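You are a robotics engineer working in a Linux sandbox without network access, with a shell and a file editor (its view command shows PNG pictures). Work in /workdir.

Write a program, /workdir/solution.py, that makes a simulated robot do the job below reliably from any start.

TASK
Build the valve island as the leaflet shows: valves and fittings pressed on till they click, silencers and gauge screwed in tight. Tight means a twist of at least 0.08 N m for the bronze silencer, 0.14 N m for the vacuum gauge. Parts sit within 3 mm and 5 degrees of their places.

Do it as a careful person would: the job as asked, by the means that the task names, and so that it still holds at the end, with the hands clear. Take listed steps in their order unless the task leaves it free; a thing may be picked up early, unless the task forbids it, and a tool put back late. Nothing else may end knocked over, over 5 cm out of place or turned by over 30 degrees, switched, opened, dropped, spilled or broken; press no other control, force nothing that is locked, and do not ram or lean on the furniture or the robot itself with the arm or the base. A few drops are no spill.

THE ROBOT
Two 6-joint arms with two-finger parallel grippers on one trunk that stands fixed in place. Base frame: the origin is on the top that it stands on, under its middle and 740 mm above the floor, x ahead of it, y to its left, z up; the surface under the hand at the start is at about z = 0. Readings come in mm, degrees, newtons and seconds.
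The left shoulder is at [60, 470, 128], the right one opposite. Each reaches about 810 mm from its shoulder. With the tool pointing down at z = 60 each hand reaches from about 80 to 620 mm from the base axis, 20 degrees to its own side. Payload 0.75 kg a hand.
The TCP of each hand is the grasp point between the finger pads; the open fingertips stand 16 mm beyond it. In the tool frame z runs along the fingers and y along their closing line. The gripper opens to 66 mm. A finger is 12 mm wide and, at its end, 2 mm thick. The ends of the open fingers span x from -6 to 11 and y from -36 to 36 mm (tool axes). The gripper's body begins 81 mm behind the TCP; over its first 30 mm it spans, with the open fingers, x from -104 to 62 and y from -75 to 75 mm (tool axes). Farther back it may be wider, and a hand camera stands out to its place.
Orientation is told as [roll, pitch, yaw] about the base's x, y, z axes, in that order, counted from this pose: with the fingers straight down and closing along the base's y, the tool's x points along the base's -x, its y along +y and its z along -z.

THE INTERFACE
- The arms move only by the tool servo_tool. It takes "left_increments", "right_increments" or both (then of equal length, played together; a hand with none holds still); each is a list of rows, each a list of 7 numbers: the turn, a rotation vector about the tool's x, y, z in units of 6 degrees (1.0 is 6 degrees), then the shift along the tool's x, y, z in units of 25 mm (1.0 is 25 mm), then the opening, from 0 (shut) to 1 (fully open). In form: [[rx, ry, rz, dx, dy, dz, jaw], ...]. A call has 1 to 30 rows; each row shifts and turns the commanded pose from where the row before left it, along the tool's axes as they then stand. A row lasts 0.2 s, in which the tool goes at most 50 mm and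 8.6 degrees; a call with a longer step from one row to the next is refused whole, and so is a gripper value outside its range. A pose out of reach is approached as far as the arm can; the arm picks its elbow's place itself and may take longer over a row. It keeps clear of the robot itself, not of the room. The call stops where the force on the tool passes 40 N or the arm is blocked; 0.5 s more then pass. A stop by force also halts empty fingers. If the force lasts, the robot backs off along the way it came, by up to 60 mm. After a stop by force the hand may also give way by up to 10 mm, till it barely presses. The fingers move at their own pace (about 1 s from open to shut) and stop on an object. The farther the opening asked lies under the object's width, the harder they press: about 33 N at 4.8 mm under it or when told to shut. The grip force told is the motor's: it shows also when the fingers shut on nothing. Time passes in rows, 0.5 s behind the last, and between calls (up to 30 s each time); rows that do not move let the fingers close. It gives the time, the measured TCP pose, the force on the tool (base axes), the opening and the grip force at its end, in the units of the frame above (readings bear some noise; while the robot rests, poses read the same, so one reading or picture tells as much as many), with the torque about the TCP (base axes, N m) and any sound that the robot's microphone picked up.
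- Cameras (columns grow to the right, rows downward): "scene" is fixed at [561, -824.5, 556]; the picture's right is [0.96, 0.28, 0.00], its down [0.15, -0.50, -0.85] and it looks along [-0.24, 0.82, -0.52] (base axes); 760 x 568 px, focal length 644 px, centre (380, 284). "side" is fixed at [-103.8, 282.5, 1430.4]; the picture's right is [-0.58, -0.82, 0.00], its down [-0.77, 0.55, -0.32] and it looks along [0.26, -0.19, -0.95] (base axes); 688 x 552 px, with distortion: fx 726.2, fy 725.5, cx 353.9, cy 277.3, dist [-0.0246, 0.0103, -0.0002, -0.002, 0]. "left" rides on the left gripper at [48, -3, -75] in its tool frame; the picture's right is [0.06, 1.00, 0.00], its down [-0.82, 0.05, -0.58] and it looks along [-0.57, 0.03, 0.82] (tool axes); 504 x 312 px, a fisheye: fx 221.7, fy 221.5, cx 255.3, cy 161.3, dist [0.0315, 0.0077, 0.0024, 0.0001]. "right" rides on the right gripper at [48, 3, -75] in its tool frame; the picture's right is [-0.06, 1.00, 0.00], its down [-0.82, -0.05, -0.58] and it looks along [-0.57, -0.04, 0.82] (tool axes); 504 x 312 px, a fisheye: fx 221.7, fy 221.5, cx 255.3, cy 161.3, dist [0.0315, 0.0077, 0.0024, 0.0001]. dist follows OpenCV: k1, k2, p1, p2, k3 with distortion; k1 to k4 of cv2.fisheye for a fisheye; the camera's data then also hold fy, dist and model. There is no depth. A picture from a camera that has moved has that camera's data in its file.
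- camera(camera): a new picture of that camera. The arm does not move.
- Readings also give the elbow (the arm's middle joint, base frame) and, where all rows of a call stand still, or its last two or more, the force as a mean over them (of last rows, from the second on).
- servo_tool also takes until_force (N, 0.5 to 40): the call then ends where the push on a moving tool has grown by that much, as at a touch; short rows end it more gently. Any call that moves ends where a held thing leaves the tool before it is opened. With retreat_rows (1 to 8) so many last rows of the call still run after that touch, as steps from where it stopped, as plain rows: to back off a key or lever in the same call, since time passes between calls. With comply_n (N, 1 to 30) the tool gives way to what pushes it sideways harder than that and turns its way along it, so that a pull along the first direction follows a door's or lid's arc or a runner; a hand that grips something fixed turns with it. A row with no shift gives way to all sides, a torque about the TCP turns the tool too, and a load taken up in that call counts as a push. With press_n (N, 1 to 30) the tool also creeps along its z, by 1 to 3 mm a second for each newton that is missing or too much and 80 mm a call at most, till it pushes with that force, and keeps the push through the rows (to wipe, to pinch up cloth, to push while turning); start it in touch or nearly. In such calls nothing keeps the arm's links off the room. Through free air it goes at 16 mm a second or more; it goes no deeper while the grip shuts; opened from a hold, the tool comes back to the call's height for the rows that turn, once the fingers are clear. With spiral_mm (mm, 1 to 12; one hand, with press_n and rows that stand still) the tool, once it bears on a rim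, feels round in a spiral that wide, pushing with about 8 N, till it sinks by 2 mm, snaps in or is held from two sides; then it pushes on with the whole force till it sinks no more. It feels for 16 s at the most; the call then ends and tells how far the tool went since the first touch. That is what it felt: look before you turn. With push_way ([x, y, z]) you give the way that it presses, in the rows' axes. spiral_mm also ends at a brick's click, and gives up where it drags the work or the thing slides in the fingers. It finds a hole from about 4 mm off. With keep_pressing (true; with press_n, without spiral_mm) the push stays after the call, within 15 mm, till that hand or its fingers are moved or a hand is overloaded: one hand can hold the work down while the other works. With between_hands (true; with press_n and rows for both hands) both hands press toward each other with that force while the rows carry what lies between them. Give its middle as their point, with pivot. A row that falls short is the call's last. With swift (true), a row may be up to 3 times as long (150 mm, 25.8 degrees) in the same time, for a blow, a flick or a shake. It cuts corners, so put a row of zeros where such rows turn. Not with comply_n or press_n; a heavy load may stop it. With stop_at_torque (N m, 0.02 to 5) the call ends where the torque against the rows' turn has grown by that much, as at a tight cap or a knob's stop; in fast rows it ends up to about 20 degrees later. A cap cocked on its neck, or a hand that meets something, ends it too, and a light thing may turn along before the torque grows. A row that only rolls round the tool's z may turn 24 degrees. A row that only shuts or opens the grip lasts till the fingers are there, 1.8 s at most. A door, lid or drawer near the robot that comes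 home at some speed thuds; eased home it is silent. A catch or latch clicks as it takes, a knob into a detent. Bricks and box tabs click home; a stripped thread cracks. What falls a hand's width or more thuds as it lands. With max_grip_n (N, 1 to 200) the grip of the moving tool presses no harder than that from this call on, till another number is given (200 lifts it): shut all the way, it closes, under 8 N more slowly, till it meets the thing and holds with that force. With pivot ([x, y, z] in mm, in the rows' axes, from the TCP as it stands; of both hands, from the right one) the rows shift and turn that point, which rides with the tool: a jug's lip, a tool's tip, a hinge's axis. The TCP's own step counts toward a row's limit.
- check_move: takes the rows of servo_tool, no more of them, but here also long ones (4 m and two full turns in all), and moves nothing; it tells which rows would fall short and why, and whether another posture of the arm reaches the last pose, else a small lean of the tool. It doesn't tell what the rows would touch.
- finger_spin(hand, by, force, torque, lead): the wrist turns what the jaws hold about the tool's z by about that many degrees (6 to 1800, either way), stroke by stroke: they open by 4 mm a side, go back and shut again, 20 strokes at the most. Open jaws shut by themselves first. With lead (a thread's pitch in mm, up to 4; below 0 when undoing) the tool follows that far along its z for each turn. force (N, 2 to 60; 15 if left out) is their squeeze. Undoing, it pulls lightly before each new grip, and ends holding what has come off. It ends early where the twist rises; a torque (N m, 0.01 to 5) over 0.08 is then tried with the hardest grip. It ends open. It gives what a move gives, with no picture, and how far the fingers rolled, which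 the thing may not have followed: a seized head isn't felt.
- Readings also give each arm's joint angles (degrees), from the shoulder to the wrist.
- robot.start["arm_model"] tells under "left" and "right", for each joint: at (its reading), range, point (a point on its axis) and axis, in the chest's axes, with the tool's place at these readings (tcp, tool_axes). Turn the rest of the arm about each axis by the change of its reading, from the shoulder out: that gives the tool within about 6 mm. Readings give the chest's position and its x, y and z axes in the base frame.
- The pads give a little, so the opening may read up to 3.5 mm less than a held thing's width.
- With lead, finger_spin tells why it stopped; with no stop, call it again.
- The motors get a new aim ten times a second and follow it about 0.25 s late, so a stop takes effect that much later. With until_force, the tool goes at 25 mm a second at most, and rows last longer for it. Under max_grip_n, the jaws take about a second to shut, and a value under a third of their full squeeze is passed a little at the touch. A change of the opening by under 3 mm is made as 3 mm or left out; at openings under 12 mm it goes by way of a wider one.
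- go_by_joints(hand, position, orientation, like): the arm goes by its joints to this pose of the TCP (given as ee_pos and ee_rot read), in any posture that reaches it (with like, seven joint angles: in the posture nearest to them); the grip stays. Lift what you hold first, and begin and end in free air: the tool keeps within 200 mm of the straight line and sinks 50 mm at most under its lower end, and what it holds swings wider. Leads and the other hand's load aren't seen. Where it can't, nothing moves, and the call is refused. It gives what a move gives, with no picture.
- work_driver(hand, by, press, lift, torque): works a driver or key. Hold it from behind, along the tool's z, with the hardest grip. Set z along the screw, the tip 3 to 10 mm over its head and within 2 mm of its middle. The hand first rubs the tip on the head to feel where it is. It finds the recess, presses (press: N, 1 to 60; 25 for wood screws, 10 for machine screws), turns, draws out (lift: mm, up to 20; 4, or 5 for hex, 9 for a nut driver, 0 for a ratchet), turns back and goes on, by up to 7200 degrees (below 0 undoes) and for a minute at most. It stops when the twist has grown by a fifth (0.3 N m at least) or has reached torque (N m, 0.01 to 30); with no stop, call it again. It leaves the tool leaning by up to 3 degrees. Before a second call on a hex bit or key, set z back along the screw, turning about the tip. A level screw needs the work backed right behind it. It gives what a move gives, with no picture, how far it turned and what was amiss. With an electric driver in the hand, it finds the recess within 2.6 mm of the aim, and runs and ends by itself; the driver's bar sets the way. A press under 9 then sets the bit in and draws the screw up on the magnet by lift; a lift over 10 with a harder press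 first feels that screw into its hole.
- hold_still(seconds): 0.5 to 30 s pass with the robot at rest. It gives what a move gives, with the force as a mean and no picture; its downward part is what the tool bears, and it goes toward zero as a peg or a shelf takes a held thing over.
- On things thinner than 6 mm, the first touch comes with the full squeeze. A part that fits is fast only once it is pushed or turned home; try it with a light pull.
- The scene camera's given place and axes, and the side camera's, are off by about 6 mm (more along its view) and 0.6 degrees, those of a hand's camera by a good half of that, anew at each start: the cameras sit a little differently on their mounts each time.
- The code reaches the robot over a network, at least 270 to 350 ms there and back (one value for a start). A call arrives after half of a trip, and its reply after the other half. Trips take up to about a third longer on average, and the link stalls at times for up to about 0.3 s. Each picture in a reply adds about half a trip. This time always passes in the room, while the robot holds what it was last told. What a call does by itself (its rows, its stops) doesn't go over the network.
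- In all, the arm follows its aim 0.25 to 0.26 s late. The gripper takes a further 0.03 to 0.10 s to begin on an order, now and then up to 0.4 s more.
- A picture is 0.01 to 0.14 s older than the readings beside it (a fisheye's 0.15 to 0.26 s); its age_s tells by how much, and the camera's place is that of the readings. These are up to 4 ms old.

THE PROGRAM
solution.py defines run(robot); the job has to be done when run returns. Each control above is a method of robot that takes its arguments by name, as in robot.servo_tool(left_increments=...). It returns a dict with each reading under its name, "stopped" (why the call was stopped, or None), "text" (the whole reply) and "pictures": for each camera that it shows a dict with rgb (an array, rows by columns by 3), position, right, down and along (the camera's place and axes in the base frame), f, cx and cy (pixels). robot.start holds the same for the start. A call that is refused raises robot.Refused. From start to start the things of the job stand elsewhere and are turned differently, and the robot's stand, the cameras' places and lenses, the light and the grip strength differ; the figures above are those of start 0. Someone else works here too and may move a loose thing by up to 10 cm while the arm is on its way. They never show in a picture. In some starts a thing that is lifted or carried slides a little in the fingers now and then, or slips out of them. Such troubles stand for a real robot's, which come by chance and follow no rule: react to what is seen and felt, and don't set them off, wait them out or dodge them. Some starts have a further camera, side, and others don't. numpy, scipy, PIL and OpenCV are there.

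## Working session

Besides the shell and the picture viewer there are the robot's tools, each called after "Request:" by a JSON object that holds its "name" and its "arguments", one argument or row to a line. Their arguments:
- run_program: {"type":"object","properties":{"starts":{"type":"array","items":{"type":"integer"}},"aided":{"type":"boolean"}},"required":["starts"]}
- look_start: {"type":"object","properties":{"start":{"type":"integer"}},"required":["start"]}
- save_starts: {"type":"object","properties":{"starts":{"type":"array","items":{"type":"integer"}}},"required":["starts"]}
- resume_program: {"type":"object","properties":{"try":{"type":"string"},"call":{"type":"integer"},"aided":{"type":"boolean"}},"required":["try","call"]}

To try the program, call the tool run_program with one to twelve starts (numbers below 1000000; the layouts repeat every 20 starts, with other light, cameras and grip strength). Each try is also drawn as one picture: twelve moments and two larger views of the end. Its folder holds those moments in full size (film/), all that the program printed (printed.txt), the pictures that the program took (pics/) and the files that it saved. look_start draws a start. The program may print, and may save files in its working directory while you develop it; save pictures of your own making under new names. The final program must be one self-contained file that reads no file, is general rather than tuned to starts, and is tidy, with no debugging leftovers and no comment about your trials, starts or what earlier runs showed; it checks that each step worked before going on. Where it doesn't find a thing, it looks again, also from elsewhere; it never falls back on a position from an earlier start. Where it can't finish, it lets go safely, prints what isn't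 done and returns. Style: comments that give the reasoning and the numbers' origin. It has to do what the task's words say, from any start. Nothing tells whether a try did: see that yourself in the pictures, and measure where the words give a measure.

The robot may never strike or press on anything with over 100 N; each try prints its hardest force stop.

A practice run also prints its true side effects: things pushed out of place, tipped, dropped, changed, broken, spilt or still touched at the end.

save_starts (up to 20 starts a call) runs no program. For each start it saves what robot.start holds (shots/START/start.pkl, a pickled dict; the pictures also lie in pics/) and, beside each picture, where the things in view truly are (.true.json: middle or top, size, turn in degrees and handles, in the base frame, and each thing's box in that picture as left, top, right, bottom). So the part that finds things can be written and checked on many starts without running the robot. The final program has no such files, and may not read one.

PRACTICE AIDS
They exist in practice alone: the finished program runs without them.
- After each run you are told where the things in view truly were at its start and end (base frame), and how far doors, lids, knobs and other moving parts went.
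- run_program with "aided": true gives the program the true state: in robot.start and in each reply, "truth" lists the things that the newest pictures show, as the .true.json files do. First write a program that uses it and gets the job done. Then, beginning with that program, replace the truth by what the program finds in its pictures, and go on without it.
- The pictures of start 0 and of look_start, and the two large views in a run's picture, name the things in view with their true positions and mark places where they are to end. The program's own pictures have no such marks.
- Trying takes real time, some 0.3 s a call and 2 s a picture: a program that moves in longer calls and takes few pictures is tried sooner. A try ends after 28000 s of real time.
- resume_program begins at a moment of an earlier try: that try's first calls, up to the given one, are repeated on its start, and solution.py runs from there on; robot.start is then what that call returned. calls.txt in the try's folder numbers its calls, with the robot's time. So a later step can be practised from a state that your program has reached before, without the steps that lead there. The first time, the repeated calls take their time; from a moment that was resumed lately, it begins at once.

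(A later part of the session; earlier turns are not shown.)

```bash
cd /workdir && cat src/k_main.py && cat src/g_kind.py
```

```text
# ---------------------------------------------------------------- the job

THREAD = 1080       # degrees from where a thread catches to where its part is tight


class Job(Hands):
    def build(self):
        for attempts_left in (2, 1, 0):
            try:
                self.survey()
                break
            except SETBACKS as trouble:
                print("Trouble: %s." % trouble)
                if not attempts_left:
                    raise
        self.focus = self.block[:3, 3]      # where the work is going on
        self.note_state()  #DBG
        self.assemble()

    def assemble(self):
        """Fills the seats in the leaflet's order. Each round does the next thing that the seat's state calls for."""
        for kind in KINDS:
            for number in range(len(kind.seats)):
                troubles = 0
                while not self.is_done(kind, number):
                    try:
                        part = self.on_seat(kind, number)
                        if self.move:
                            raise Trouble("a %s is still in the hand" % self.move.part.kind.name)
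                        if part is None:
                            self.bring(kind, number)
                        elif not part.checked:
                            self.inspect(part)
                        elif kind.twist:
                            self.screw(part)
                        else:
                            self.press_from_above(part)
                    except SETBACKS as trouble:
                        isinstance(trouble, Trouble) or print("Error", __import__("traceback").format_exc())  #DBG
                        print("Trouble: %s." % trouble)
                        troubles += 1
                        if troubles > 10:
                            raise
                        self.recover()
                    self.note_state()  #DBG

    def on_seat(self, kind, number):
        return next((part for part in self.parts if part.kind is kind and part.seat == number), None)

    def is_done(self, kind, number):
        part = self.on_seat(kind, number)
        return part is not None and part.fast and part.checked

    def choose(self, kind, number):
        """The next move toward filling a seat, with the part that is easiest to bring there.

        A loose part that lies over the seat comes first. If it is of another kind, it only goes to the bench.
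        """
        def plan(part):
            goal = seat if part.kind is kind else None
            return plan_move(self.arms, part, goal, self.room(without=part), self.spots(part))

        # A missing part is sought all over the bench, and once more on the block, where it would be in the way.
        for radius in (1000, 150):
            if any(map(self.missing, KINDS[:KINDS.index(kind) + 1])):
                self.review(self.block[:3, 3], radius)
        seat, loose = self.block @ kind.seats[number], [part for part in self.parts if part.seat is None]
        loose = ([part for part in loose if Room(0, part.bodies).height(apply(seat, kind.skin)).any()]
                 or [part for part in loose if part.kind is kind])
        moves = {part: plan(part) for part in loose}
        while moves:
            part = min(loose, key=lambda part: moves[part].cost if moves[part] else 1000 + len(part.views))
            if part.views:
                break
            self.focus = part.middle
            self.examine(part)
            moves[part] = plan(part)
            if moves[part]:
                break
        if not moves or not moves[part]:
            raise Trouble("no %s can be gripped" % kind.name)
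        return moves[part]

    def bring(self, kind, number):
        """Makes one move: a part goes to the seat, or to a place on the bench from where it can be gripped better."""
        for part in self.parts:
            # One that was lost from sight or from the fingers may be there already, and must not be pulled off.
            if (part.kind is kind and part.seat is None and (part.clicked or part.pressed < 2)
                    and kind.apart(part.pose, self.block @ kind.seats[number]) < 4):
                part.seat, part.checked = number, False
                return
        move = self.choose(kind, number)
        part, arm = move.part, move.arm
        a, b = part.pose @ inverse(move.held), move.goal @ inverse(move.held)  #DBG
        print("MOVE", kind.name, number, arm.side, "seat" if move.to_seat else "bench", "cost %.1f" % move.cost, move.width, move.gap, "leans", np.degrees(np.arccos(np.clip([-a[2, 2], -b[2, 2]], -1, 1))).round(), "t", arm.reply["clock"])  #DBG
        self.focus = part.middle
        self.pick(move)
        self.focus = move.goal[:3, 3]
        if not move.to_seat or not move.aim([self.block @ kind.seats[number]], self.room(without=part)):
            self.set_down(move, [] if move.to_seat else [move.goal])
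            return
        part.clicked = self.insert(move)
        self.let_go(move)
        # A valve can click while it is askew by some degrees, and stay so. It still has to be pressed level.
        part.fast = kind is SEALS or kind is FITTINGS and part.clicked
        part.seat, part.pressed, part.turned = number, 0, 0
        part.pose = self.block @ kind.seats[number] @ shift(z=0 if part.fast or part.clicked else 3)
        self.glance(part, arm)

    def measure_on_seat(self, part, views):
        """A part's pose in the frame of its seat, as the same pictures show both, and the merit of that fit."""
        kind, blockers = part.kind, self.blockers(part.middle, part)
        seat = self.local_block(views, part.middle) @ kind.seats[part.seat]
        off = inverse(self.block @ kind.seats[part.seat]) @ part.pose
        if kind is VALVES:
            # On its pegs a valve can only rise, and rock by up to 9 degrees about the line through them.
            guesses = [raised(seat, off[2, 3]) @ rot_y(lean) for lean in range(-6, 7, 3)]
            fits = [refine(kind, guess, views, (0.4, 0.7, 2, 2, 6, 2), np.eye(4), blockers) for guess in guesses]
        else:
            fits = [refine(kind, seat @ off, views, (1, 1, 3, 3, 3, 12), shift(*kind.middle), blockers)]
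        if len(views) > 1 and max(merit for _, merit in fits) < 0.7:
            fits.append(self.measure(part, views, seat @ off))
        pose, merit = max(fits, key=lambda fit: fit[1])
        off = min(inverse(seat) @ pose @ kind.twins, key=lambda off: np.linalg.norm(to_vector(off)[3:]))
        print("    on seat", kind.name, len(views), round(merit, 2), to_vector(off))  #DBG
        return off, merit

    def glance(self, part, arm):
        """Checks a part on its seat in one picture from where the hand is. Any doubt is left to inspect()."""
        kind, part.checked = part.kind, False
        off, merit = self.measure_on_seat(part, [arm.look()])
        height = off[2, 3]
        if merit > 0.7 and kind.apart(off, shift(z=height)) < 3 and height < (2 if part.fast else kind.travel - 2.7):
            part.pose, part.checked = self.block @ kind.seats[part.seat] @ off, True

    def inspect(self, part):
        """Checks a part on its seat in pictures from two sides.

        It has to sit within 3 mm and 5 degrees. Its pegs or its port see to that once it is right down and level.
        A valve's tilt is measured to a degree; it is pressed again from 2.5 degrees on, or more if that is no help.
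        """
        kind, self.focus = part.kind, part.middle
        off, merit = self.measure_on_seat(part, self.look_closely(part.middle, 2))
        if merit > 0.45:
            part.pose = self.block @ kind.seats[part.seat] @ off
        height, tilt = off[2, 3], angle_between(off[:3, 2], UP) * (kind is VALVES)
        wedged = part.pressed > 1 and not part.clicked and (height > 2.5 or tilt > 4.5)
        # Rocked to the full, a valve has its top 9 mm aside.
        aside = kind.apart(off, shift(z=height)) > (11 if kind is VALVES else 7)
        if merit < 0.45 or height > kind.travel - 1 or aside or wedged:
            part.seat, part.fast = None, False
            raise Trouble("a %s is not on its seat" % kind.name)
        part.checked = True
        if part.fast and (height > 2.5 or tilt > min(2 + part.pressed / 2, 5)):
            part.fast = False
            raise Trouble("a %s is not right down" % kind.name)

    def press_from_above(self, part):
        """Presses a part home with the shut fingertips. Far from its shoulder, an arm has to lean the tool for that."""
        kind, room = part.kind, self.room(without=part)
        seat = self.block @ kind.seats[part.seat]
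        height = part.pose[2, 3] - seat[2, 3]
        # Leaning fingertips touch with their lower corner, 5 mm from their middle.
        leaning = np.array([rot_y(lean) @ FINGERS_DOWN @ shift(*-FINGERTIP) @ shift(x=5 * np.sign(lean))
                            for lean in range(-30, 31, 10)])
        tools = (shift(*apply(raised(seat, height), kind.crown)) @ AZIMUTHS[:, None] @ leaning).reshape(-1, 4, 4)
        # Of like ways, that is taken to which an arm has the shortest way.
        costs = np.array([rate(arm, tools, 0, room)[0] + angle_between(tools[:, :3, 2], -UP) / 10
                          + np.nan_to_num(np.abs(arm.joints_for(tools) - arm.q).max(1)) / 120 for arm in self.arms])
        if not np.isfinite(costs.min()):
            raise Trouble("a %s can't be reached from above" % kind.name)
        arm, tool = self.arms[costs.min(1).argmin()], tools[costs.min(0).argmin()]
        print("PRESS", kind.name, part.seat, arm.side, "cost %.1f lean %.0f" % (costs.min(), angle_between(tool[:3, 2], -UP)), "t", arm.reply["clock"])  #DBG
        room, self.focus = self.room(), part.middle
        self.take_turn(arm, room)
        arm.set_gap(arm.gap, max_grip_n=200)
        room.travel(arm, arm.joints_for(raised(tool, hover_height(room, tool, 0)[0])), 0)
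        # A valve that is askew is met where its top is seen, and then pushed toward where that belongs.
        touch = shift(*(apply(part.pose, kind.crown) - apply(seat, kind.crown))[:2] * (kind is VALVES)) @ tool
        arm.funnel(raised(touch, 4), -UP)
        arm.heard.clear()
        part.checked = False
        arm.descend(raised(touch, -2 - height * (kind is SEALS)))
        if kind is not SEALS:
            self.push(arm, tool, (24 if part.clicked else 30) + 5 * bool(part.pressed))
        arm.relax()
        self.withdraw(arm)
        part.clicked, part.pressed = part.clicked or "snap" in arm.heard, part.pressed + 1
        # Push fits go home under 30 N at the most. One that has borne 35 N without a click is fast if it is right down.
        part.fast, part.pose = kind is SEALS or part.clicked or part.pressed > 1, seat

    def screw(self, part):
        """Screws a part in, stroke by stroke, with the tool straight down on its axis."""
        kind, room = part.kind, self.room(without=part)
        width, rolls = kind.widths[0], np.arange(-160, 161, 10)
        # The fingertips reach 12 mm below the part's top.
        place = shift(*(self.block @ kind.seats[part.seat])[:2, 3], apply(part.pose, kind.crown)[2] - 12)
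        options = []
        for arm in self.arms:
            tool = place @ rot_z(heading(place[:3, 3] - shoulder_of(arm.side))) @ FINGERS_DOWN @ shift(z=-FINGERTIP[2])
            tools = np.array([tool @ rot_z(roll) for roll in rolls])
            free = room.allows(arm, arm.joints_for(tools)) & room.clear(tools, width + 8, Room.GRADES[2])
            options += [(rolls[last] - rolls[first], -distance(place[:3, 3], shoulder_of(arm.side)), arm, tools[first])
                        for first in range(len(rolls)) for last in range(first, len(rolls))
                        if free[first:last + 1].all()]
        span, _, arm, tool = max(options, key=lambda option: option[:2], default=[0] * 4)
        if span < 60:
            raise Trouble("there is no room to turn a %s" % kind.name)
        room, self.focus, part.checked = self.room(), part.middle, False
        self.take_turn(arm, room)
        room.travel(arm, arm.joints_for(raised(tool, hover_height(room, tool, width + 8)[0] + 10)), width + 10)
        tool[:2, 3] = (self.local_block([arm.look()], place[:3, 3]) @ kind.seats[part.seat])[:2, 3]
        arm.funnel(raised(tool, 15), -UP, np.zeros(3))
        arm.nudge(tool[:3, 3] - arm.tool[:3, 3])
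        print("SCREW", kind.name, arm.side, span, arm.tool[:3, 3] - tool[:3, 3], "t", arm.reply["clock"])  #DBG
        try:
            part.fast = self.run_down(arm, part, tool, span)
        finally:
            arm.relax()
            arm.set_gap(width + 10)
            self.withdraw(arm)
        if not part.fast:
            raise Trouble("a %s does not get tight" % kind.name)
        part.pose = self.block @ kind.seats[part.seat]
        self.glance(part, arm)

    def run_down(self, arm, part, tool, span):
        """Turns a part by strokes of up to span degrees from a tool pose. Tells whether it has got tight.

        The threads have three turns of 1 mm. Fingers that slip on a tight part can drag the block about, so the
        long strokes end 40 degrees short of that, and the rest is felt for by small steps.
        """
        kind, wrist, idle, first = part.kind, arm.command[5], [], part.turned
        width = kind.widths[0]

        def shut(squeeze):
            arm.set_gap(0, rows=3, max_grip_n=squeeze)
            if abs(arm.gap - width + 1) > 3.5:
                raise Trouble("the fingers missed a %s" % kind.name)

        def turn_back():
            arm.relax()
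            arm.set_gap(width + 10)
            idle.append(-arm.roll((wrist - arm.command[5]) * SIGN[arm.side]))       # the wrist's own friction
            miss = raised(tool, (min(first, THREAD) - min(part.turned, THREAD)) / 360)[:3, 3] - arm.tool[:3, 3]
            print("    back %.2f" % idle[-1], -miss)  #DBG
            if np.linalg.norm(miss * [1, 1, 0.5]) > 1.5:
                arm.nudge(0.8 * miss)
                arm.relax()

        while part.turned < first + THREAD + 360:
            stroke = min(span, THREAD - 40 - part.turned)
            if stroke > 0:
                shut(kind.clutch)       # a light grip slips before the thread can come to harm
                twist = arm.roll(stroke)
                print("    stroke", stroke, arm.gap, round(twist, 2), arm.tool[:3, 3] - tool[:3, 3], arm.force, *arm.heard)  #DBG
                part.turned += stroke
                if stroke > span - 100:
                    turn_back()
                if part.turned < THREAD - 40 and twist - np.mean(idle or [0]) < 0.11:
                    continue
            shut(200)
            left = span - abs(arm.command[5] - wrist) if part.turned >= THREAD - 40 else 24
            if self.tighten(arm, part, np.mean(idle or [0]), left):
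                return True
            turn_back()
        return False

    def tighten(self, arm, part, idle, degrees):
        """Turns on by small steps, for so many degrees at most, till the twist is safely over what counts as tight.

        A thread runs at 0.03 N m, and a twist reads true to 0.02. Even the hardest grip slips at 0.2 to 0.3 N m on a
        silencer and at 0.7 on the gauge, which their threads bear.
        """
        twists = [0] * 6
        for _ in range(int(degrees / 8)):
            twists.append(arm.roll(8) - idle)
            part.turned += 8
            print("      tighten %d %.2f" % (part.turned, twists[-1]), *arm.heard)  #DBG
            # Where a weak grip slips early, the mean of many readings needs less of a margin.
            if max(twists[-1] / 3, min(twists[-2:]) / 2, np.mean(twists[-6:]) / 1.5) > part.kind.twist:
                return True
        return False

    def empty_hands(self):
        """Ends any push, and lays down a part that is still held."""
        move = self.move
        for arm in self.arms:
            arm.relax()
        if not move:
            return
        arm, room = move.arm, self.room(without=move.part)
        arm.set_gap(0, rows=2)
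        if not self.holds(move):
            self.focus = apply(arm.tool, FINGERTIP)
            # Where the part was low, it is still there, and the fingers may have shut on what is under it.
            if room.headroom(arm.tool, move.load, 0)[0] < 12:
                self.let_go(move)
                return
            if arm.gap < 1.5:
                self.move = None
                self.parts.remove(move.part)
                return
            move.held = shift(z=15) @ move.held     # it has slid out, and the fingers have caught a thinner end of it
        self.withdraw(arm, move.load, room)
        self.set_down(move)

    def recover(self):
        """Gets the hands free and empty, and looks at the place where the trouble was."""
        try:
            self.empty_hands()
            self.review(self.focus, 150)
        except SETBACKS as trouble:
            isinstance(trouble, Trouble) or print("Error", __import__("traceback").format_exc())  #DBG
            print("Trouble: %s." % trouble)

    def finish(self):
        """Takes both hands clear, and prints what is not done."""
        for step in (self.empty_hands, *(lambda arm=arm: self.park(arm, self.room()) for arm in self.arms)):
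            try:
                step()
            except SETBACKS as trouble:
                print("Trouble: %s." % trouble)
        undone = ["%s %d" % (kind.name, number + 1) for kind in KINDS for number in range(len(kind.seats))
                  if not self.is_done(kind, number)]
        print("Not done: %s." % ", ".join(undone) if undone else "The valve island is built.")


def run(robot):
    job = Job(robot)
    try:
        job.build()
    except SETBACKS as trouble:
        isinstance(trouble, Trouble) or print("Error", __import__("traceback").format_exc())  #DBG
        print("Giving up: %s." % trouble)
    job.finish()


# ---------------------------------------------------------------- the kinds of parts

# Turns that lay the fingers' closing line along a part's x, y or z.
CLOSING = {"x": rot_z(90), "y": np.eye(4), "z": rot_x(90)}


def grip(point, closing, lean, depth):
    """The tool's pose in a part's frame when the fingertips reach depth beyond a point.

    The fingers close along one of the part's axes, and lean about that line by lean degrees from pointing down its z.
    """
    return shift(*point) @ CLOSING[closing] @ rot_y(lean) @ FINGERS_DOWN @ shift(*-FINGERTIP) @ shift(z=depth)


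# Colours that cover some mm round a point of a part.
Sign = namedtuple("Sign", "colours radius point")


class Kind:
    """What is known of a kind of part.

    holds are rows of: point, closing, width, leans, depths (see grip), a cost, and a further cost for fitting it so.
    seats are its places on the block, and travel is how far the pegs or the port guide it there. rests are the poses
    in which it may be put on the bench, and perches further ones in which it may be found.
    It is spotted by the first of its signs; on the block, whose glare passes for white, by the last.
    It is gripped with squeeze newtons, let go drop mm over its seat, and pressed from above at the point crown.
    One that is screwed in is tight at twist N m, and is run down with a grip of clutch newtons.
    """

    def __init__(self, name, shape, holds, seats, travel, rests, signs, crown, is_round=False, twins=(np.eye(4),),
                 spins=(0,), perches=(), squeeze=200, drop=0.0, twist=0.0, clutch=0):
        self.name, self.shape, self.travel, self.rests, self.is_round = name, shape, travel, rests, is_round
        self.signs = {False: signs[0], True: signs[-1]}
        self.squeeze, self.drop, self.crown, self.twist, self.clutch = squeeze, drop, crown, twist, clutch
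        self.lies = [*rests, *perches]
        self.seats = [shift(*seat) for seat in seats]
        self.twins = np.array(twins)        # turns that leave it as it was
        self.spins = spins                  # turns about its axis from which a fit catches its hexagon
        self.corners = np.vstack([solid.corners for solid in shape.solids])
        self.middle = (self.corners.min(0) + self.corners.max(0)) / 2
        self.skin = np.vstack([skin(solid.corners, 4) for solid in shape.solids if not solid.flat])
        points, normals, colours, areas = shape.patches(100)
        layers = np.array([LAYERS.index(colour) for colour in colours])
        self.patches = np.float32(points), np.float32(normals), layers, np.float32(areas)
        # A shallow grip costs more, and so does fitting a part with a tool that leans far.
        rows = [(grip(point, closing, lean, depth) @ shift(*FINGERTIP) @ rot_z(half_turn) @ shift(*-FINGERTIP), width,
                 cost + 0.25 * (max(depths) - depth) + 2 * (0 < depth < 2), further + 2 * (abs(lean) > 55))
                for point, closing, width, leans, depths, cost, further in holds for lean in leans for depth in depths
                for half_turn in ((0,) if is_round and closing != "z" else (0, 180))]
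        self.grips, self.widths, self.costs, self.fitting_costs = (np.array(column) for column in zip(*rows))
        # The camera, at (48, 0, -75) in the tool's frame, can't tell a round part's tilt from along its axis.
        end_on = angle_between((self.grips @ [48, 0, -75, 1])[:, :3] - self.middle, UP) < 15
        self.fitting_costs = self.fitting_costs + 3 * is_round * end_on

    def tidy(self, pose):
        """The same placing of the part, told so that a seal's z points up and a round part's y lies level."""
        if self.is_round:
            return pose @ rot_z(np.degrees(np.arctan2(pose[2, 1], pose[2, 0])))
        return max((pose @ twin for twin in self.twins), key=lambda twin: round(twin[2, 2], 3))

    def apart(self, pose, other):
        """How far (mm) the part's ends lie apart in two poses."""
        ends = self.corners * [0, 0, 1] if self.is_round else self.corners
        return min(np.linalg.norm(apply(pose @ twin, ends) - apply(other, ends), axis=1).max() for twin in self.twins)


LEANS = np.arange(-140, 141, 10)
SEAL_MIDDLE = shift(z=1.85)
# A seal is so thin that its grips count from the lower corner of the 10.3 mm wide fingertips. It is gripped lightly,
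# so that it keeps its shape, and falls the last bit down its pegs.
SEALS = Kind("valve seal", SEAL,
             holds=[((0, 0, low + 5.15 * abs(np.sin(np.radians(lean)))), closing, width, [lean], [0],
                     0.2 * (low + 1.5), 0)
                    for low in (0.9, -1.5) for closing, width in (("x", 24), ("y", 56)) for lean in range(-50, 51, 10)],
             seats=[(x, 18, BLOCK_TOP) for x in STATIONS[::-1]], travel=15, rests=[np.eye(4)],
             signs=[Sign(["seal"], 12, (0, 0, 2))], crown=(0, 0, 3.7), squeeze=12, drop=3.0,
             twins=[SEAL_MIDDLE @ rot_z(a) @ rot_y(b) @ inverse(SEAL_MIDDLE) for a in (0, 180) for b in (0, 180)])
# Grips along z serve only to get a part out of a tight place. None of a valve's comes near its blue button.
# When a part is pushed, it swivels in a grip that is high up, and a grip that is low down slides off its foot.
VALVES = Kind("solenoid valve", VALVE,
              holds=[((0, 0, 20), "y", 56, LEANS, (3, 7), 0, 0),
                     ((0, 6, 22), "x", 22, LEANS, (3, 7), 0, 0),
                     ((0, 0, 9), "y", 56, LEANS[np.abs(LEANS) > 45], (3, 7), 1.5, 12),
                     ((0, 15.2, 40), "y", 25, LEANS, (3, 7), 2, 20),
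                     ((0, 15.2, 26.7), "z", 53.5, LEANS[np.abs(LEANS) > 50], (3, 7), 1, 0)],
              seats=[(x, 18, BLOCK_TOP + 4) for x in STATIONS], travel=11,
              rests=[np.eye(4), shift(z=11) @ rot_y(90), shift(z=11) @ rot_y(-90)],
              signs=[Sign(["white", "black"], 14, (0, 0, 21)), Sign(["black"], 9, (0, 15.2, 41.7))],
              crown=(0, 9, 53.5))
FITTINGS = Kind("push-in fitting", FITTING,
                holds=[((0, 0, 10), "y", 16, LEANS, (2, 4), 0, 0),
                       ((0, 0, 5.7), "z", 30, [0], (1.5, 3.5), 1, 0)],
                seats=[(x, FITTING_ROW, BLOCK_TOP) for x in STATIONS[::-1]], travel=10, rests=[shift(z=8) @ rot_y(90)],
                signs=[Sign(["blue"], 4, (0, 0, 19))], crown=(0, 0, 20.8), is_round=True)
# The twists are the task's. The light grips for running down slip round the part before its thread can strip.
SILENCERS = Kind("bronze silencer", SILENCER,
                 holds=[((0, 0, 18), "y", 19, LEANS, (1.5, 3, 5), 0, 0),
                        ((0, 0, 25), "y", 19, LEANS, (1.5, 3, 5), 0.2, 0.5),
                        ((0, 0, 32), "y", 19, LEANS, (3, 5), 1, 2),
                        ((0, 0, 15), "z", 46, [0], (1.5, 4), 1, 0)],
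                 seats=[(x, y, BLOCK_TOP) for x, y in SILENCER_PORTS], travel=8, rests=[shift(z=10) @ rot_y(90)],
                 signs=[Sign(["bronze", "brass"], 8, (0, 0, 18))], crown=(0, 0, 37.8), is_round=True,
                 spins=(0, 20, 40), twist=0.08, clutch=14)
GAUGES = Kind("vacuum gauge", GAUGE,
              holds=[((0, 0, 24), "y", 42, LEANS, (3, 6), 0, 0),
                     ((0, 0, 13.1), "z", 42, [0], (1.5, 4), 2, 0)],
              seats=[(*GAUGE_PORT, BLOCK_TOP)], travel=8, rests=[shift(z=21) @ rot_y(90)],
              signs=[Sign(["white", "black", "bronze", "tote"], 12, (0, 0, 26)),
                     Sign(["black", "bronze", "tote"], 12, (0, 0, 24))], crown=(0, 0, 34), is_round=True,
              spins=(0, 30), perches=[shift(z=8), shift(z=34) @ rot_y(180)], twist=0.14, clutch=10)
KINDS = (SEALS, VALVES, FITTINGS, SILENCERS, GAUGES)        # in the leaflet's order
```

View /workdir/tmp/sheet.png

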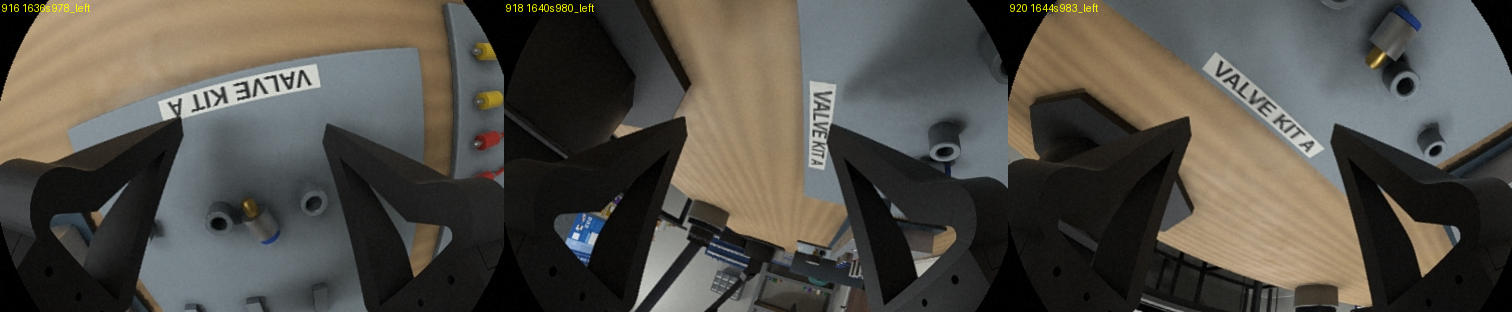

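```bash
cd /workdir && cat src/i_look.py
```

```text
# ---------------------------------------------------------------- looking round

class Part:
    def __init__(self, kind, pose):
        self.kind, self.pose = kind, pose
        self.views = []         # close pictures of it as it lies now
        self.seat = None        # the number of the seat that it is on
        self.fast = False       # whether it is pressed home or screwed tight
        self.clicked = False    # whether its click has been heard
        self.pressed = 0        # how often it has been pressed from above
        self.turned = 0         # by how many degrees it has been screwed in
        self.checked = False    # whether it has been seen in its place since

    @property
    def middle(self):
        return apply(self.pose, self.kind.middle)

    @property
    def bodies(self):
        return bodies_of(self.kind.shape.solids, self.pose)

    def overlaps(self, kind, pose):
        """Whether another part at pose would take up some of this one's space, more than by merely touching it."""
        return self.kind.shape.inside(apply(inverse(self.pose) @ pose, kind.skin), 1.5).any(0).mean() > 0.3


def bodies_of(solids, pose):
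    return [apply(pose, solid.corners) for solid in solids if not solid.flat]


def grid(xs, ys, step, z=0.0):
    return np.stack(np.meshgrid(np.arange(xs[0], xs[1] + 1, step), np.arange(ys[0], ys[1] + 1, step), z, indexing="ij"),
                    -1).reshape(-1, 3)


def level(pose):
    """The nearest pose that stands flat on the bench."""
    return shift(*pose[:2, 3]) @ rot_z(heading(pose[:3, 0]))


def distance(points, point):
    """As seen from above."""
    return np.linalg.norm((np.asarray(points) - point)[..., :2], axis=-1)


# The post between the arms, and their feet.
ROBOT = [slabs((0, -200, 100, -70, 70), (900, -200, 100, -70, 70))] + [
    rod(radius, 0, top, "black", 60, y, 12).corners for y in (-470, 470) for radius, top in ((112, 25), (82, 170))]


def walls(ahead, left):
    """The bench stands in a corner. No wall can be nearer than the left arm's foot."""
    left = max(left, 580)
    return [slabs((0, ahead, 840, -1000, 1000), (900, ahead, 840, -1000, 1000)),
            slabs((0, -200, 840, left, 1000), (900, -200, 840, left, 1000))]


class Lookout:
    """Keeps track of what stands where, and takes the cameras round to find out."""

    def __init__(self, robot):
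        self.arms = [Arm(robot, "left"), Arm(robot, "right")]
        self.parts, self.furniture, self.sightings = [], {}, {}
        self.block, self.leaflet, self.walls = None, [], []
        self.unseen = 130.0     # how high things may stand where they have not been seen: a height, or a map of heights

    def room(self, without=None, parts=None):
        bodies = ROBOT + self.walls + self.leaflet + ([] if self.block is None else bodies_of(BLOCK.solids, self.block))
        for name, pose in self.furniture.items():
            bodies += bodies_of(FURNITURE[name][0].solids + FURNITURE[name][1], pose)
        for part in self.parts if parts is None else parts:
            bodies += [] if part is without else part.bodies
        return Room(self.unseen, bodies)

    def blockers(self, point, without=None):
        """The shapes, with their poses, that may hide something near a point."""
        return ([(part.kind.shape, part.pose) for part in self.parts
                 if part is not without and distance(part.middle, point) < 130]
                + [(FURNITURE[name][0], pose) for name, pose in self.furniture.items()
                   if distance(pose[:3, 3], point) < 260])

    def park(self, arm, room):
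        """Takes an arm ahead of its own shoulder, where it is out of the other one's way."""
        q = arm.joints_for(shift(280, -SIGN[arm.side] * 440, 230) @ FINGERS_DOWN)
        if np.abs(arm.q - q).max() > 10:
            room.travel(arm, q, FULL_GAP)

    def take_turn(self, arm, room):
        self.park(self.arms[arm is self.arms[0]], room)

    def look_at(self, targets, count, distances=(105, 140), arm=None, taken=(), gaps=(FULL_GAP,)):
        """New pictures, so that with those taken each of the targets is seen from count sides."""
        room, targets = self.room(), np.reshape(targets, (-1, 3))
        # Of two arms that are about as near, the one that is at work already looks.
        for arm in [arm] if arm else sorted(self.arms, key=lambda arm: distance(targets.mean(0), shoulder_of(arm.side))
                                            + 0.3 * distance(targets.mean(0), arm.tool[:3, 3])):
            views = []
            for number, q in enumerate(room.viewpoints(arm, targets, count, distances, taken)):
                self.take_turn(arm, room)
                room.travel(arm, q, gaps[number % len(gaps)])
                views.append(arm.look())
            if views:
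                break
        return views

    def look_closely(self, point, count):
        """Pictures of a point from count sides. Where the arms can't get near enough, they look from farther off."""
        views = self.look_at(point, count)
        return views if len(views) > 1 else views + self.look_at(point, count, (150, 220), taken=views)

    # ---- the first look round

    def survey(self):
        """Calibrates the arms and finds all that is on the bench."""
        views = self.find_block()
        self.leaflet = [self.find_leaflet(views)]
        self.unseen = 130.0
        views += self.look_over_bench(views)
        for arm in self.arms:
            arm.grey = tray_grey([view for view in views if view.arm is arm])
        for name in FURNITURE:
            guess = shift(360, self.block[1, 3] + FURNITURE[name][2]) @ rot_z(-90)
            self.find_furniture(name, views, guess, (60, 60, 14))
        self.walls, self.unseen = self.find_walls(views), 0.0
        self.spot_parts(views, self.bench(4))
        self.sightings = {}

    def bench(self, step):
        """Places all over the bench, as far as the arms reach."""
        return grid((140, 700), self.block[1, 3] + np.array([-540, 540]), step)

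    def look_over_bench(self, taken=()):
        views, places = [], self.bench(40) + [10, 0, 15]
        places = places[(places[:, 0] < 680) & (Room(0, ROBOT + self.leaflet).height(places) < 1)]
        for arm in self.arms[::-1]:
            own_side = places[SIGN[arm.side] * (self.block[1, 3] - places[:, 1]) > 0]
            views += self.look_at(own_side, 3, (190, 250), arm, taken)
        return views

    def sight_block(self, views, spans):
        """Looks for the block in each picture that has not shown it yet, and calibrates the arms on all sightings."""
        guess = shift(390, 0) @ rot_z(-90) if self.block is None else self.block
        for view in views:
            view.update()
            # A camera that is not calibrated yet sees the bench as sloping, by up to 6 degrees.
            for slope in () if view in self.sightings else (np.eye(4), rot_x(4), rot_x(-4), rot_y(4), rot_y(-4)):
                pose, share, covariance = sweep([view], BLOCK, guess @ slope, spans, (15, 15, 15, 6, 6, 6))
                if share > 0.64:
                    self.sightings[view] = inverse(view.camera) @ pose, covariance
                    self.block = pose if self.block is None else self.block
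                    break
        while self.sightings:
            self.block, misses = calibrate(self.arms, self.sightings, self.block)
            print("  calibrated", to_vector(self.block)[[0, 1, 5]], len(misses), misses.mean().round(2), misses.max().round(2))  #DBG
            if misses.max() < 3:
                break
            del self.sightings[list(self.sightings)[misses.argmax()]]

    def find_block(self):
        """Finds the block and calibrates both arms on it, first from far and then from near. Returns the pictures."""
        anywhere = (150, 250, 30)
        self.sight_block([arm.look() for arm in self.arms], anywhere)
        for arm in self.arms:
            arm.resync()
        for arm in self.arms:
            if self.block is None:
                self.sight_block(self.look_at(grid((330, 430), (-150, 150), 100), 2, (300, 350), arm), anywhere)
        if self.block is None:
            raise Trouble("the manifold block is not to be seen")
        # Beside the block lie only parts, 62 mm high at the most. Behind it, the leaflet leans somewhere. Till they are
        # seen, the walls are taken to be some 50 mm nearer than the bench's size lets expect.
        x, y = self.block[:2, 3]
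        self.unseen = np.where((np.abs(Room.places() - [x, y, 0]) < [150, 330, 1]).all(-1), 65, self.unseen)
        self.leaflet = [slabs((0, x + 85, 840, y - 260, y + 260), (270, x + 240, 840, y - 260, y + 260))]
        self.walls = walls(690, y + 610)
        ends = apply(self.block, [[-130, 0, BLOCK_TOP], [0, 0, BLOCK_TOP], [130, 0, BLOCK_TOP]])
        for arm in self.arms:
            views = []
            for targets, count, distances in ((ends, 2, (240, 300)), (ends[1], 9, (140, 220)), (ends, 8, (160, 260))):
                if sum(view.arm is arm for view in self.sightings) < 9:
                    # Where the fingers show at two openings tells where the camera sits.
                    views += self.look_at(targets, count, distances, arm, gaps=(FULL_GAP, 40))
                    arm.finger_mount = find_mount(views)
                    self.sight_block(views, (40, 40, 8) if count == 2 else (20, 20, 4))
            if sum(view.arm is arm for view in self.sightings) < 6:
                raise Trouble("the %s arm can't be calibrated" % arm.side)
        for view in self.sightings:
            view.update()
        return list(self.sightings)

    def find_leaflet(self, views):
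        """The leaflet and its stand as one body. If it is not made out, the body takes in all where it may be."""
        guess = shift(*self.block[:3, 3] + [150, 0, 0]) @ LEAFLET_LEAN
        for _ in range(2):
            best = sorted(views, key=lambda view: -len(view.outline(LEAFLET, guess)[0]))[:8]
            pose, share, _ = sweep(best, LEAFLET, guess, (70, 80, 12), (8, 8, 8, 2, 2, 4))
            print("  leaflet", round(share, 2), pose[:3, 3])  #DBG
            if share > 0.65:
                board = apply(pose, slabs((2, -214, 214, -4, 305)))
                return np.vstack([board, board * [1, 1, 0], board[board[:, 2] > 100] * [1, 1, 0] + [60, 0, 0]])
            views = views + self.look_at(apply(guess, [[-200, 30, 30], [200, 30, 30]]), 2, (250, 330))
        return self.leaflet[0]

    def find_furniture(self, name, views, guess, spans):
        """Finds a tray or the tote within spans of a guess. If the pictures don't show it, more are taken."""
        shape = FURNITURE[name][0]
        for attempt in range(3):
            pose, share, _ = sweep(best_views(views, shape, guess), shape, guess, spans, (8, 8, 1, 0.3, 0.3, 3))
            print("  furniture", name, round(share, 2), to_vector(pose)[[0, 1, 2, 5]])  #DBG
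            if share > 0.48 - 0.05 * attempt:
                self.furniture[name] = level(pose)
                return
            views = views + self.look_at(apply(guess, grid((-80, 80), (-100, 100), 80)), 3, (220, 300))
            spans = 120, 120, 30
        raise Trouble("the %s is not to be seen" % name)

    def find_walls(self, views):
        """The walls, 20 mm inside of where the bench's wood is seen to reach."""
        y, extents = self.block[1, 3], []
        ahead, left = grid((690, 900), (y - 500, y + 500), 10), grid((530, 690), (y + 610, y + 900), 10)
        for axis, places in enumerate((ahead, left)):
            wood = np.sort(places[colour_votes(["wood"], 3, places, views, self.leaflet) > 0.5, axis])
            extents.append(max([places[0, axis], *wood[:-4] - 20]))
        return walls(*extents)

    # ---- the parts

    def missing(self, kind):
        return len(kind.seats) - sum(part.kind is kind for part in self.parts)

    def spot_parts(self, views, cells, on_block=False):
        """Seeks the missing parts over some cells of the bench, in pictures already taken."""
        bare = self.room(parts=[])
        # The block, the tote, the hoses and the like have the parts' colours, too.
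        known = ROBOT[1:] + self.leaflet + ([] if on_block else bodies_of(BLOCK.solids[:2], self.block))
        for name in ("tote", "hose tray"):
            known += bodies_of(FURNITURE[name][0].solids + FURNITURE[name][1], self.furniture[name])
        for kind in filter(self.missing, KINDS):
            sign, free = kind.signs[on_block], cells[self.room().height(cells) < (55 if on_block else 24)]
            # How high over its floor a part's sign may be. On the block, a valve may stand on the pegs' tips.
            heights = (6, 12, 22, 36, 50)[:5 if on_block and kind is VALVES else 3]
            points = np.vstack([free + np.outer(bare.floor(free) + height, UP) for height in heights])
            spotted = [body for part in self.parts for body in part.bodies]
            votes = colour_votes(sign.colours, sign.radius, points, views, known + spotted)
            fits = []
            for _ in range(self.missing(kind) + 6):
                if sum(merit > 0.72 for merit, _ in fits) >= self.missing(kind) or votes.max(initial=0) < 0.1:
                    break
                seed = points[votes.argmax()]
                votes[distance(points, seed) < 2.2 * sign.radius + 4] = 0
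                near = bare.showing(views, seed, 4)
                if len(near) > 1:
                    blockers = self.blockers(seed) if on_block else ()
                    pose, merit = search(kind, seed, near, bare.floor(seed), on_block, blockers)
                    if not any(other.overlaps(kind, pose) and best > merit - 0.1 for best, other in fits):
                        fits.append((merit, Part(kind, pose)))
            for merit, found in sorted(fits, key=lambda fit: -fit[0]):
                taken = any(part.overlaps(kind, found.pose) for part in self.parts)
                if self.missing(kind) and merit > 0.55 and not taken:
                    print("  spotted", kind.name, found.middle, round(merit, 2))  #DBG
                    self.parts.append(found)

    def measure(self, part, views, guess=None):
        """A part's pose in pictures, if it is about where it was or where it is guessed, and the merit of that fit."""
        kind, blockers, guess = part.kind, self.blockers(part.middle, part), part.pose if guess is None else guess
        about, spread = shift(*kind.middle), np.array([4, 4, 4, 10, 10, 10.0])
        fits = [refine(kind, guess, views, (3, 3, 3, 6, 6, 12), about, blockers)]
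        if fits[0][1] < 0.7:
            guesses = jostle(np.tile(guess, (1000, 1, 1)), spread, about)
            fits.append(locate(kind, guesses, views, spread, about, blockers))
        if fits[-1][1] < 0.7:
            bare = self.room(parts=[])
            on_block = bool(bare.floor(apply(guess, kind.middle)) > BLOCK_TOP - 1)
            near = apply(guess, kind.signs[on_block].point)
            fits.append(search(kind, near, views, bare.floor(near), on_block, blockers))
        pose, merit = fits[0]
        for other, other_merit in fits[1:]:
            taken = any(each.overlaps(kind, other) for each in self.parts if each is not part)
            if other_merit > merit + 0.05 and not taken:
                pose, merit = other, other_merit
        return pose, merit

    def examine(self, part):
        """Measures a loose part in close pictures, and with it what is near."""
        views = self.look_closely(part.middle, 3)
        pose, merit = self.measure(part, views)
        print("    examine", part.kind.name, round(merit, 2), apply(pose, part.kind.middle), round(part.kind.apart(pose, part.pose), 1))  #DBG
        if merit < 0.55:
            raise Trouble("a %s is not where it was" % part.kind.name)
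        part.pose, part.views = pose, views
        # The calibration errs by a millimetre or two from place to place, but alike for things that lie together.
        for name, pose in self.furniture.items():
            about = shift(*apply(inverse(pose), part.middle)[:2])
            if (np.abs(about[:2, 3]) < FURNITURE[name][0].solids[0].outline.max(0) + 45).all():
                pose, share, _ = fit_edges(views, FURNITURE[name][0], pose, (2, 2, 1.5, 0.3, 0.3, 0.5), about=about,
                                           blockers=[(each.kind.shape, each.pose) for each in self.parts
                                                     if distance(each.middle, part.middle) < 130])
                print("      near", name, round(share, 2), to_vector(inverse(self.furniture[name] @ about) @ pose @ about)[:3])  #DBG
                if share > 0.5:
                    self.furniture[name] = level(pose)
        for other in self.parts:
            if other is not part and other.seat is None and distance(other.middle, part.middle) < 80:
                near = self.room(parts=[part]).showing(views, other.middle, 3)
                if len(near) > 1:
                    pose, merit = self.measure(other, near)
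                    print("      near", other.kind.name, round(merit, 2), round(other.kind.apart(pose, other.pose), 1))  #DBG
                    if merit > 0.65:
                        other.pose = pose

    def local_block(self, views, point, hidden_by=()):
        """The block's pose as pictures show it round a point on it. A push may have slid it by some millimetres."""
        about = inverse(self.block) @ shift(*point)
        blockers = [*hidden_by, *((part.kind.shape, part.pose) for part in self.parts if part.seat is not None)]
        spread = 1.2, 1.2, 0.5, 0.2, 0.2, 0.3       # what is left of the calibration's error
        block, share, _ = fit_edges(views, BLOCK, self.block, spread, about=about, blockers=blockers)
        if share < 0.6:
            other, other_share, _ = sweep(views, BLOCK, self.block, (10, 10, 2), (4, 4, 0.5, 0.2, 0.2, 2), blockers)
            print("      block wide", round(share, 2), round(other_share, 2), to_vector(inverse(self.block @ about) @ other @ about))  #DBG
            if other_share > max(share + 0.12, 0.5):
                block, share = other, other_share
        print("    block", round(share, 2), to_vector(inverse(self.block @ about) @ block @ about))  #DBG
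        if share < 0.4:
            raise Trouble("the manifold block is not where it was")
        if share > 0.5 and distance((block @ about)[:3, 3], point) > 2.5:
            self.move_block(block)
        return block

    def move_block(self, pose):
        """Notes a new place of the block; what is on it has gone along."""
        if distance(apply(pose, BLOCK.points), apply(self.block, BLOCK.points)).max() > 2.5:
            for part in self.parts:
                if part.seat is not None:
                    part.pose = level(pose) @ inverse(self.block) @ part.pose
            self.block = level(pose)

    def review(self, centre, radius):
        """Looks anew at all that lies within radius of a place, since something there is not as it was."""
        self.unseen = np.where(distance(Room.places(), centre) < radius + 60, 100, 0)
        try:
            if radius > 400:
                views = self.look_over_bench()
            else:
                places = self.bench(50)
                places = places[distance(places, centre) < radius]
                places = places[Room(0, ROBOT + self.leaflet).height(places) < 1]
                views = self.look_at(np.vstack([places, centre * [1, 1, 0]]) + [0, 0, 15], 3, (180, 240))
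            for name, pose in self.furniture.items():
                shape = FURNITURE[name][0]
                if (distance(pose[:3, 3], centre) < radius + 60
                        and fit_edges(best_views(views, shape, pose), shape, pose, (2, 2, 1, 0.3, 0.3, 1))[1] < 0.45):
                    self.find_furniture(name, views, pose, (110, 110, 30))
            if distance(self.block[:3, 3], centre) < radius + 100:
                self.follow_block(views)
        finally:
            self.unseen = 0.0
        bare = self.room(parts=[])
        for part in [part for part in self.parts if part.seat is None and distance(part.middle, centre) < radius]:
            near = bare.showing(views, part.middle, 4)
            part.views = []
            if len(near) > 1:
                part.pose, merit = self.measure(part, near)
                if merit < 0.55:
                    print("    gone", part.kind.name, part.middle, round(merit, 2))  #DBG
                    self.parts.remove(part)
        cells = self.bench(4)
        for on_block in (False, True):
            self.spot_parts(views, cells[distance(cells, centre) < radius + 40], on_block)

    def follow_block(self, views):
        """Finds the block again, in case it has been moved."""
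        def fit(spans, riders=()):
            best = best_views(views, BLOCK, self.block)
            return sweep(best, BLOCK, self.block, spans, (8, 8, 1, 0.3, 0.3, 3), riders)[:2]

        pose, share = fit((5, 5, 2), [(part.kind.shape, part.pose) for part in self.parts if part.seat is not None])
        if share < 0.45:
            pose, share = max((pose, share), fit((110, 110, 30)), key=lambda found: found[1])
        print("    follow block", round(share, 2), to_vector(inverse(self.block) @ pose))  #DBG
        if share > 0.35:
            self.move_block(pose)
```

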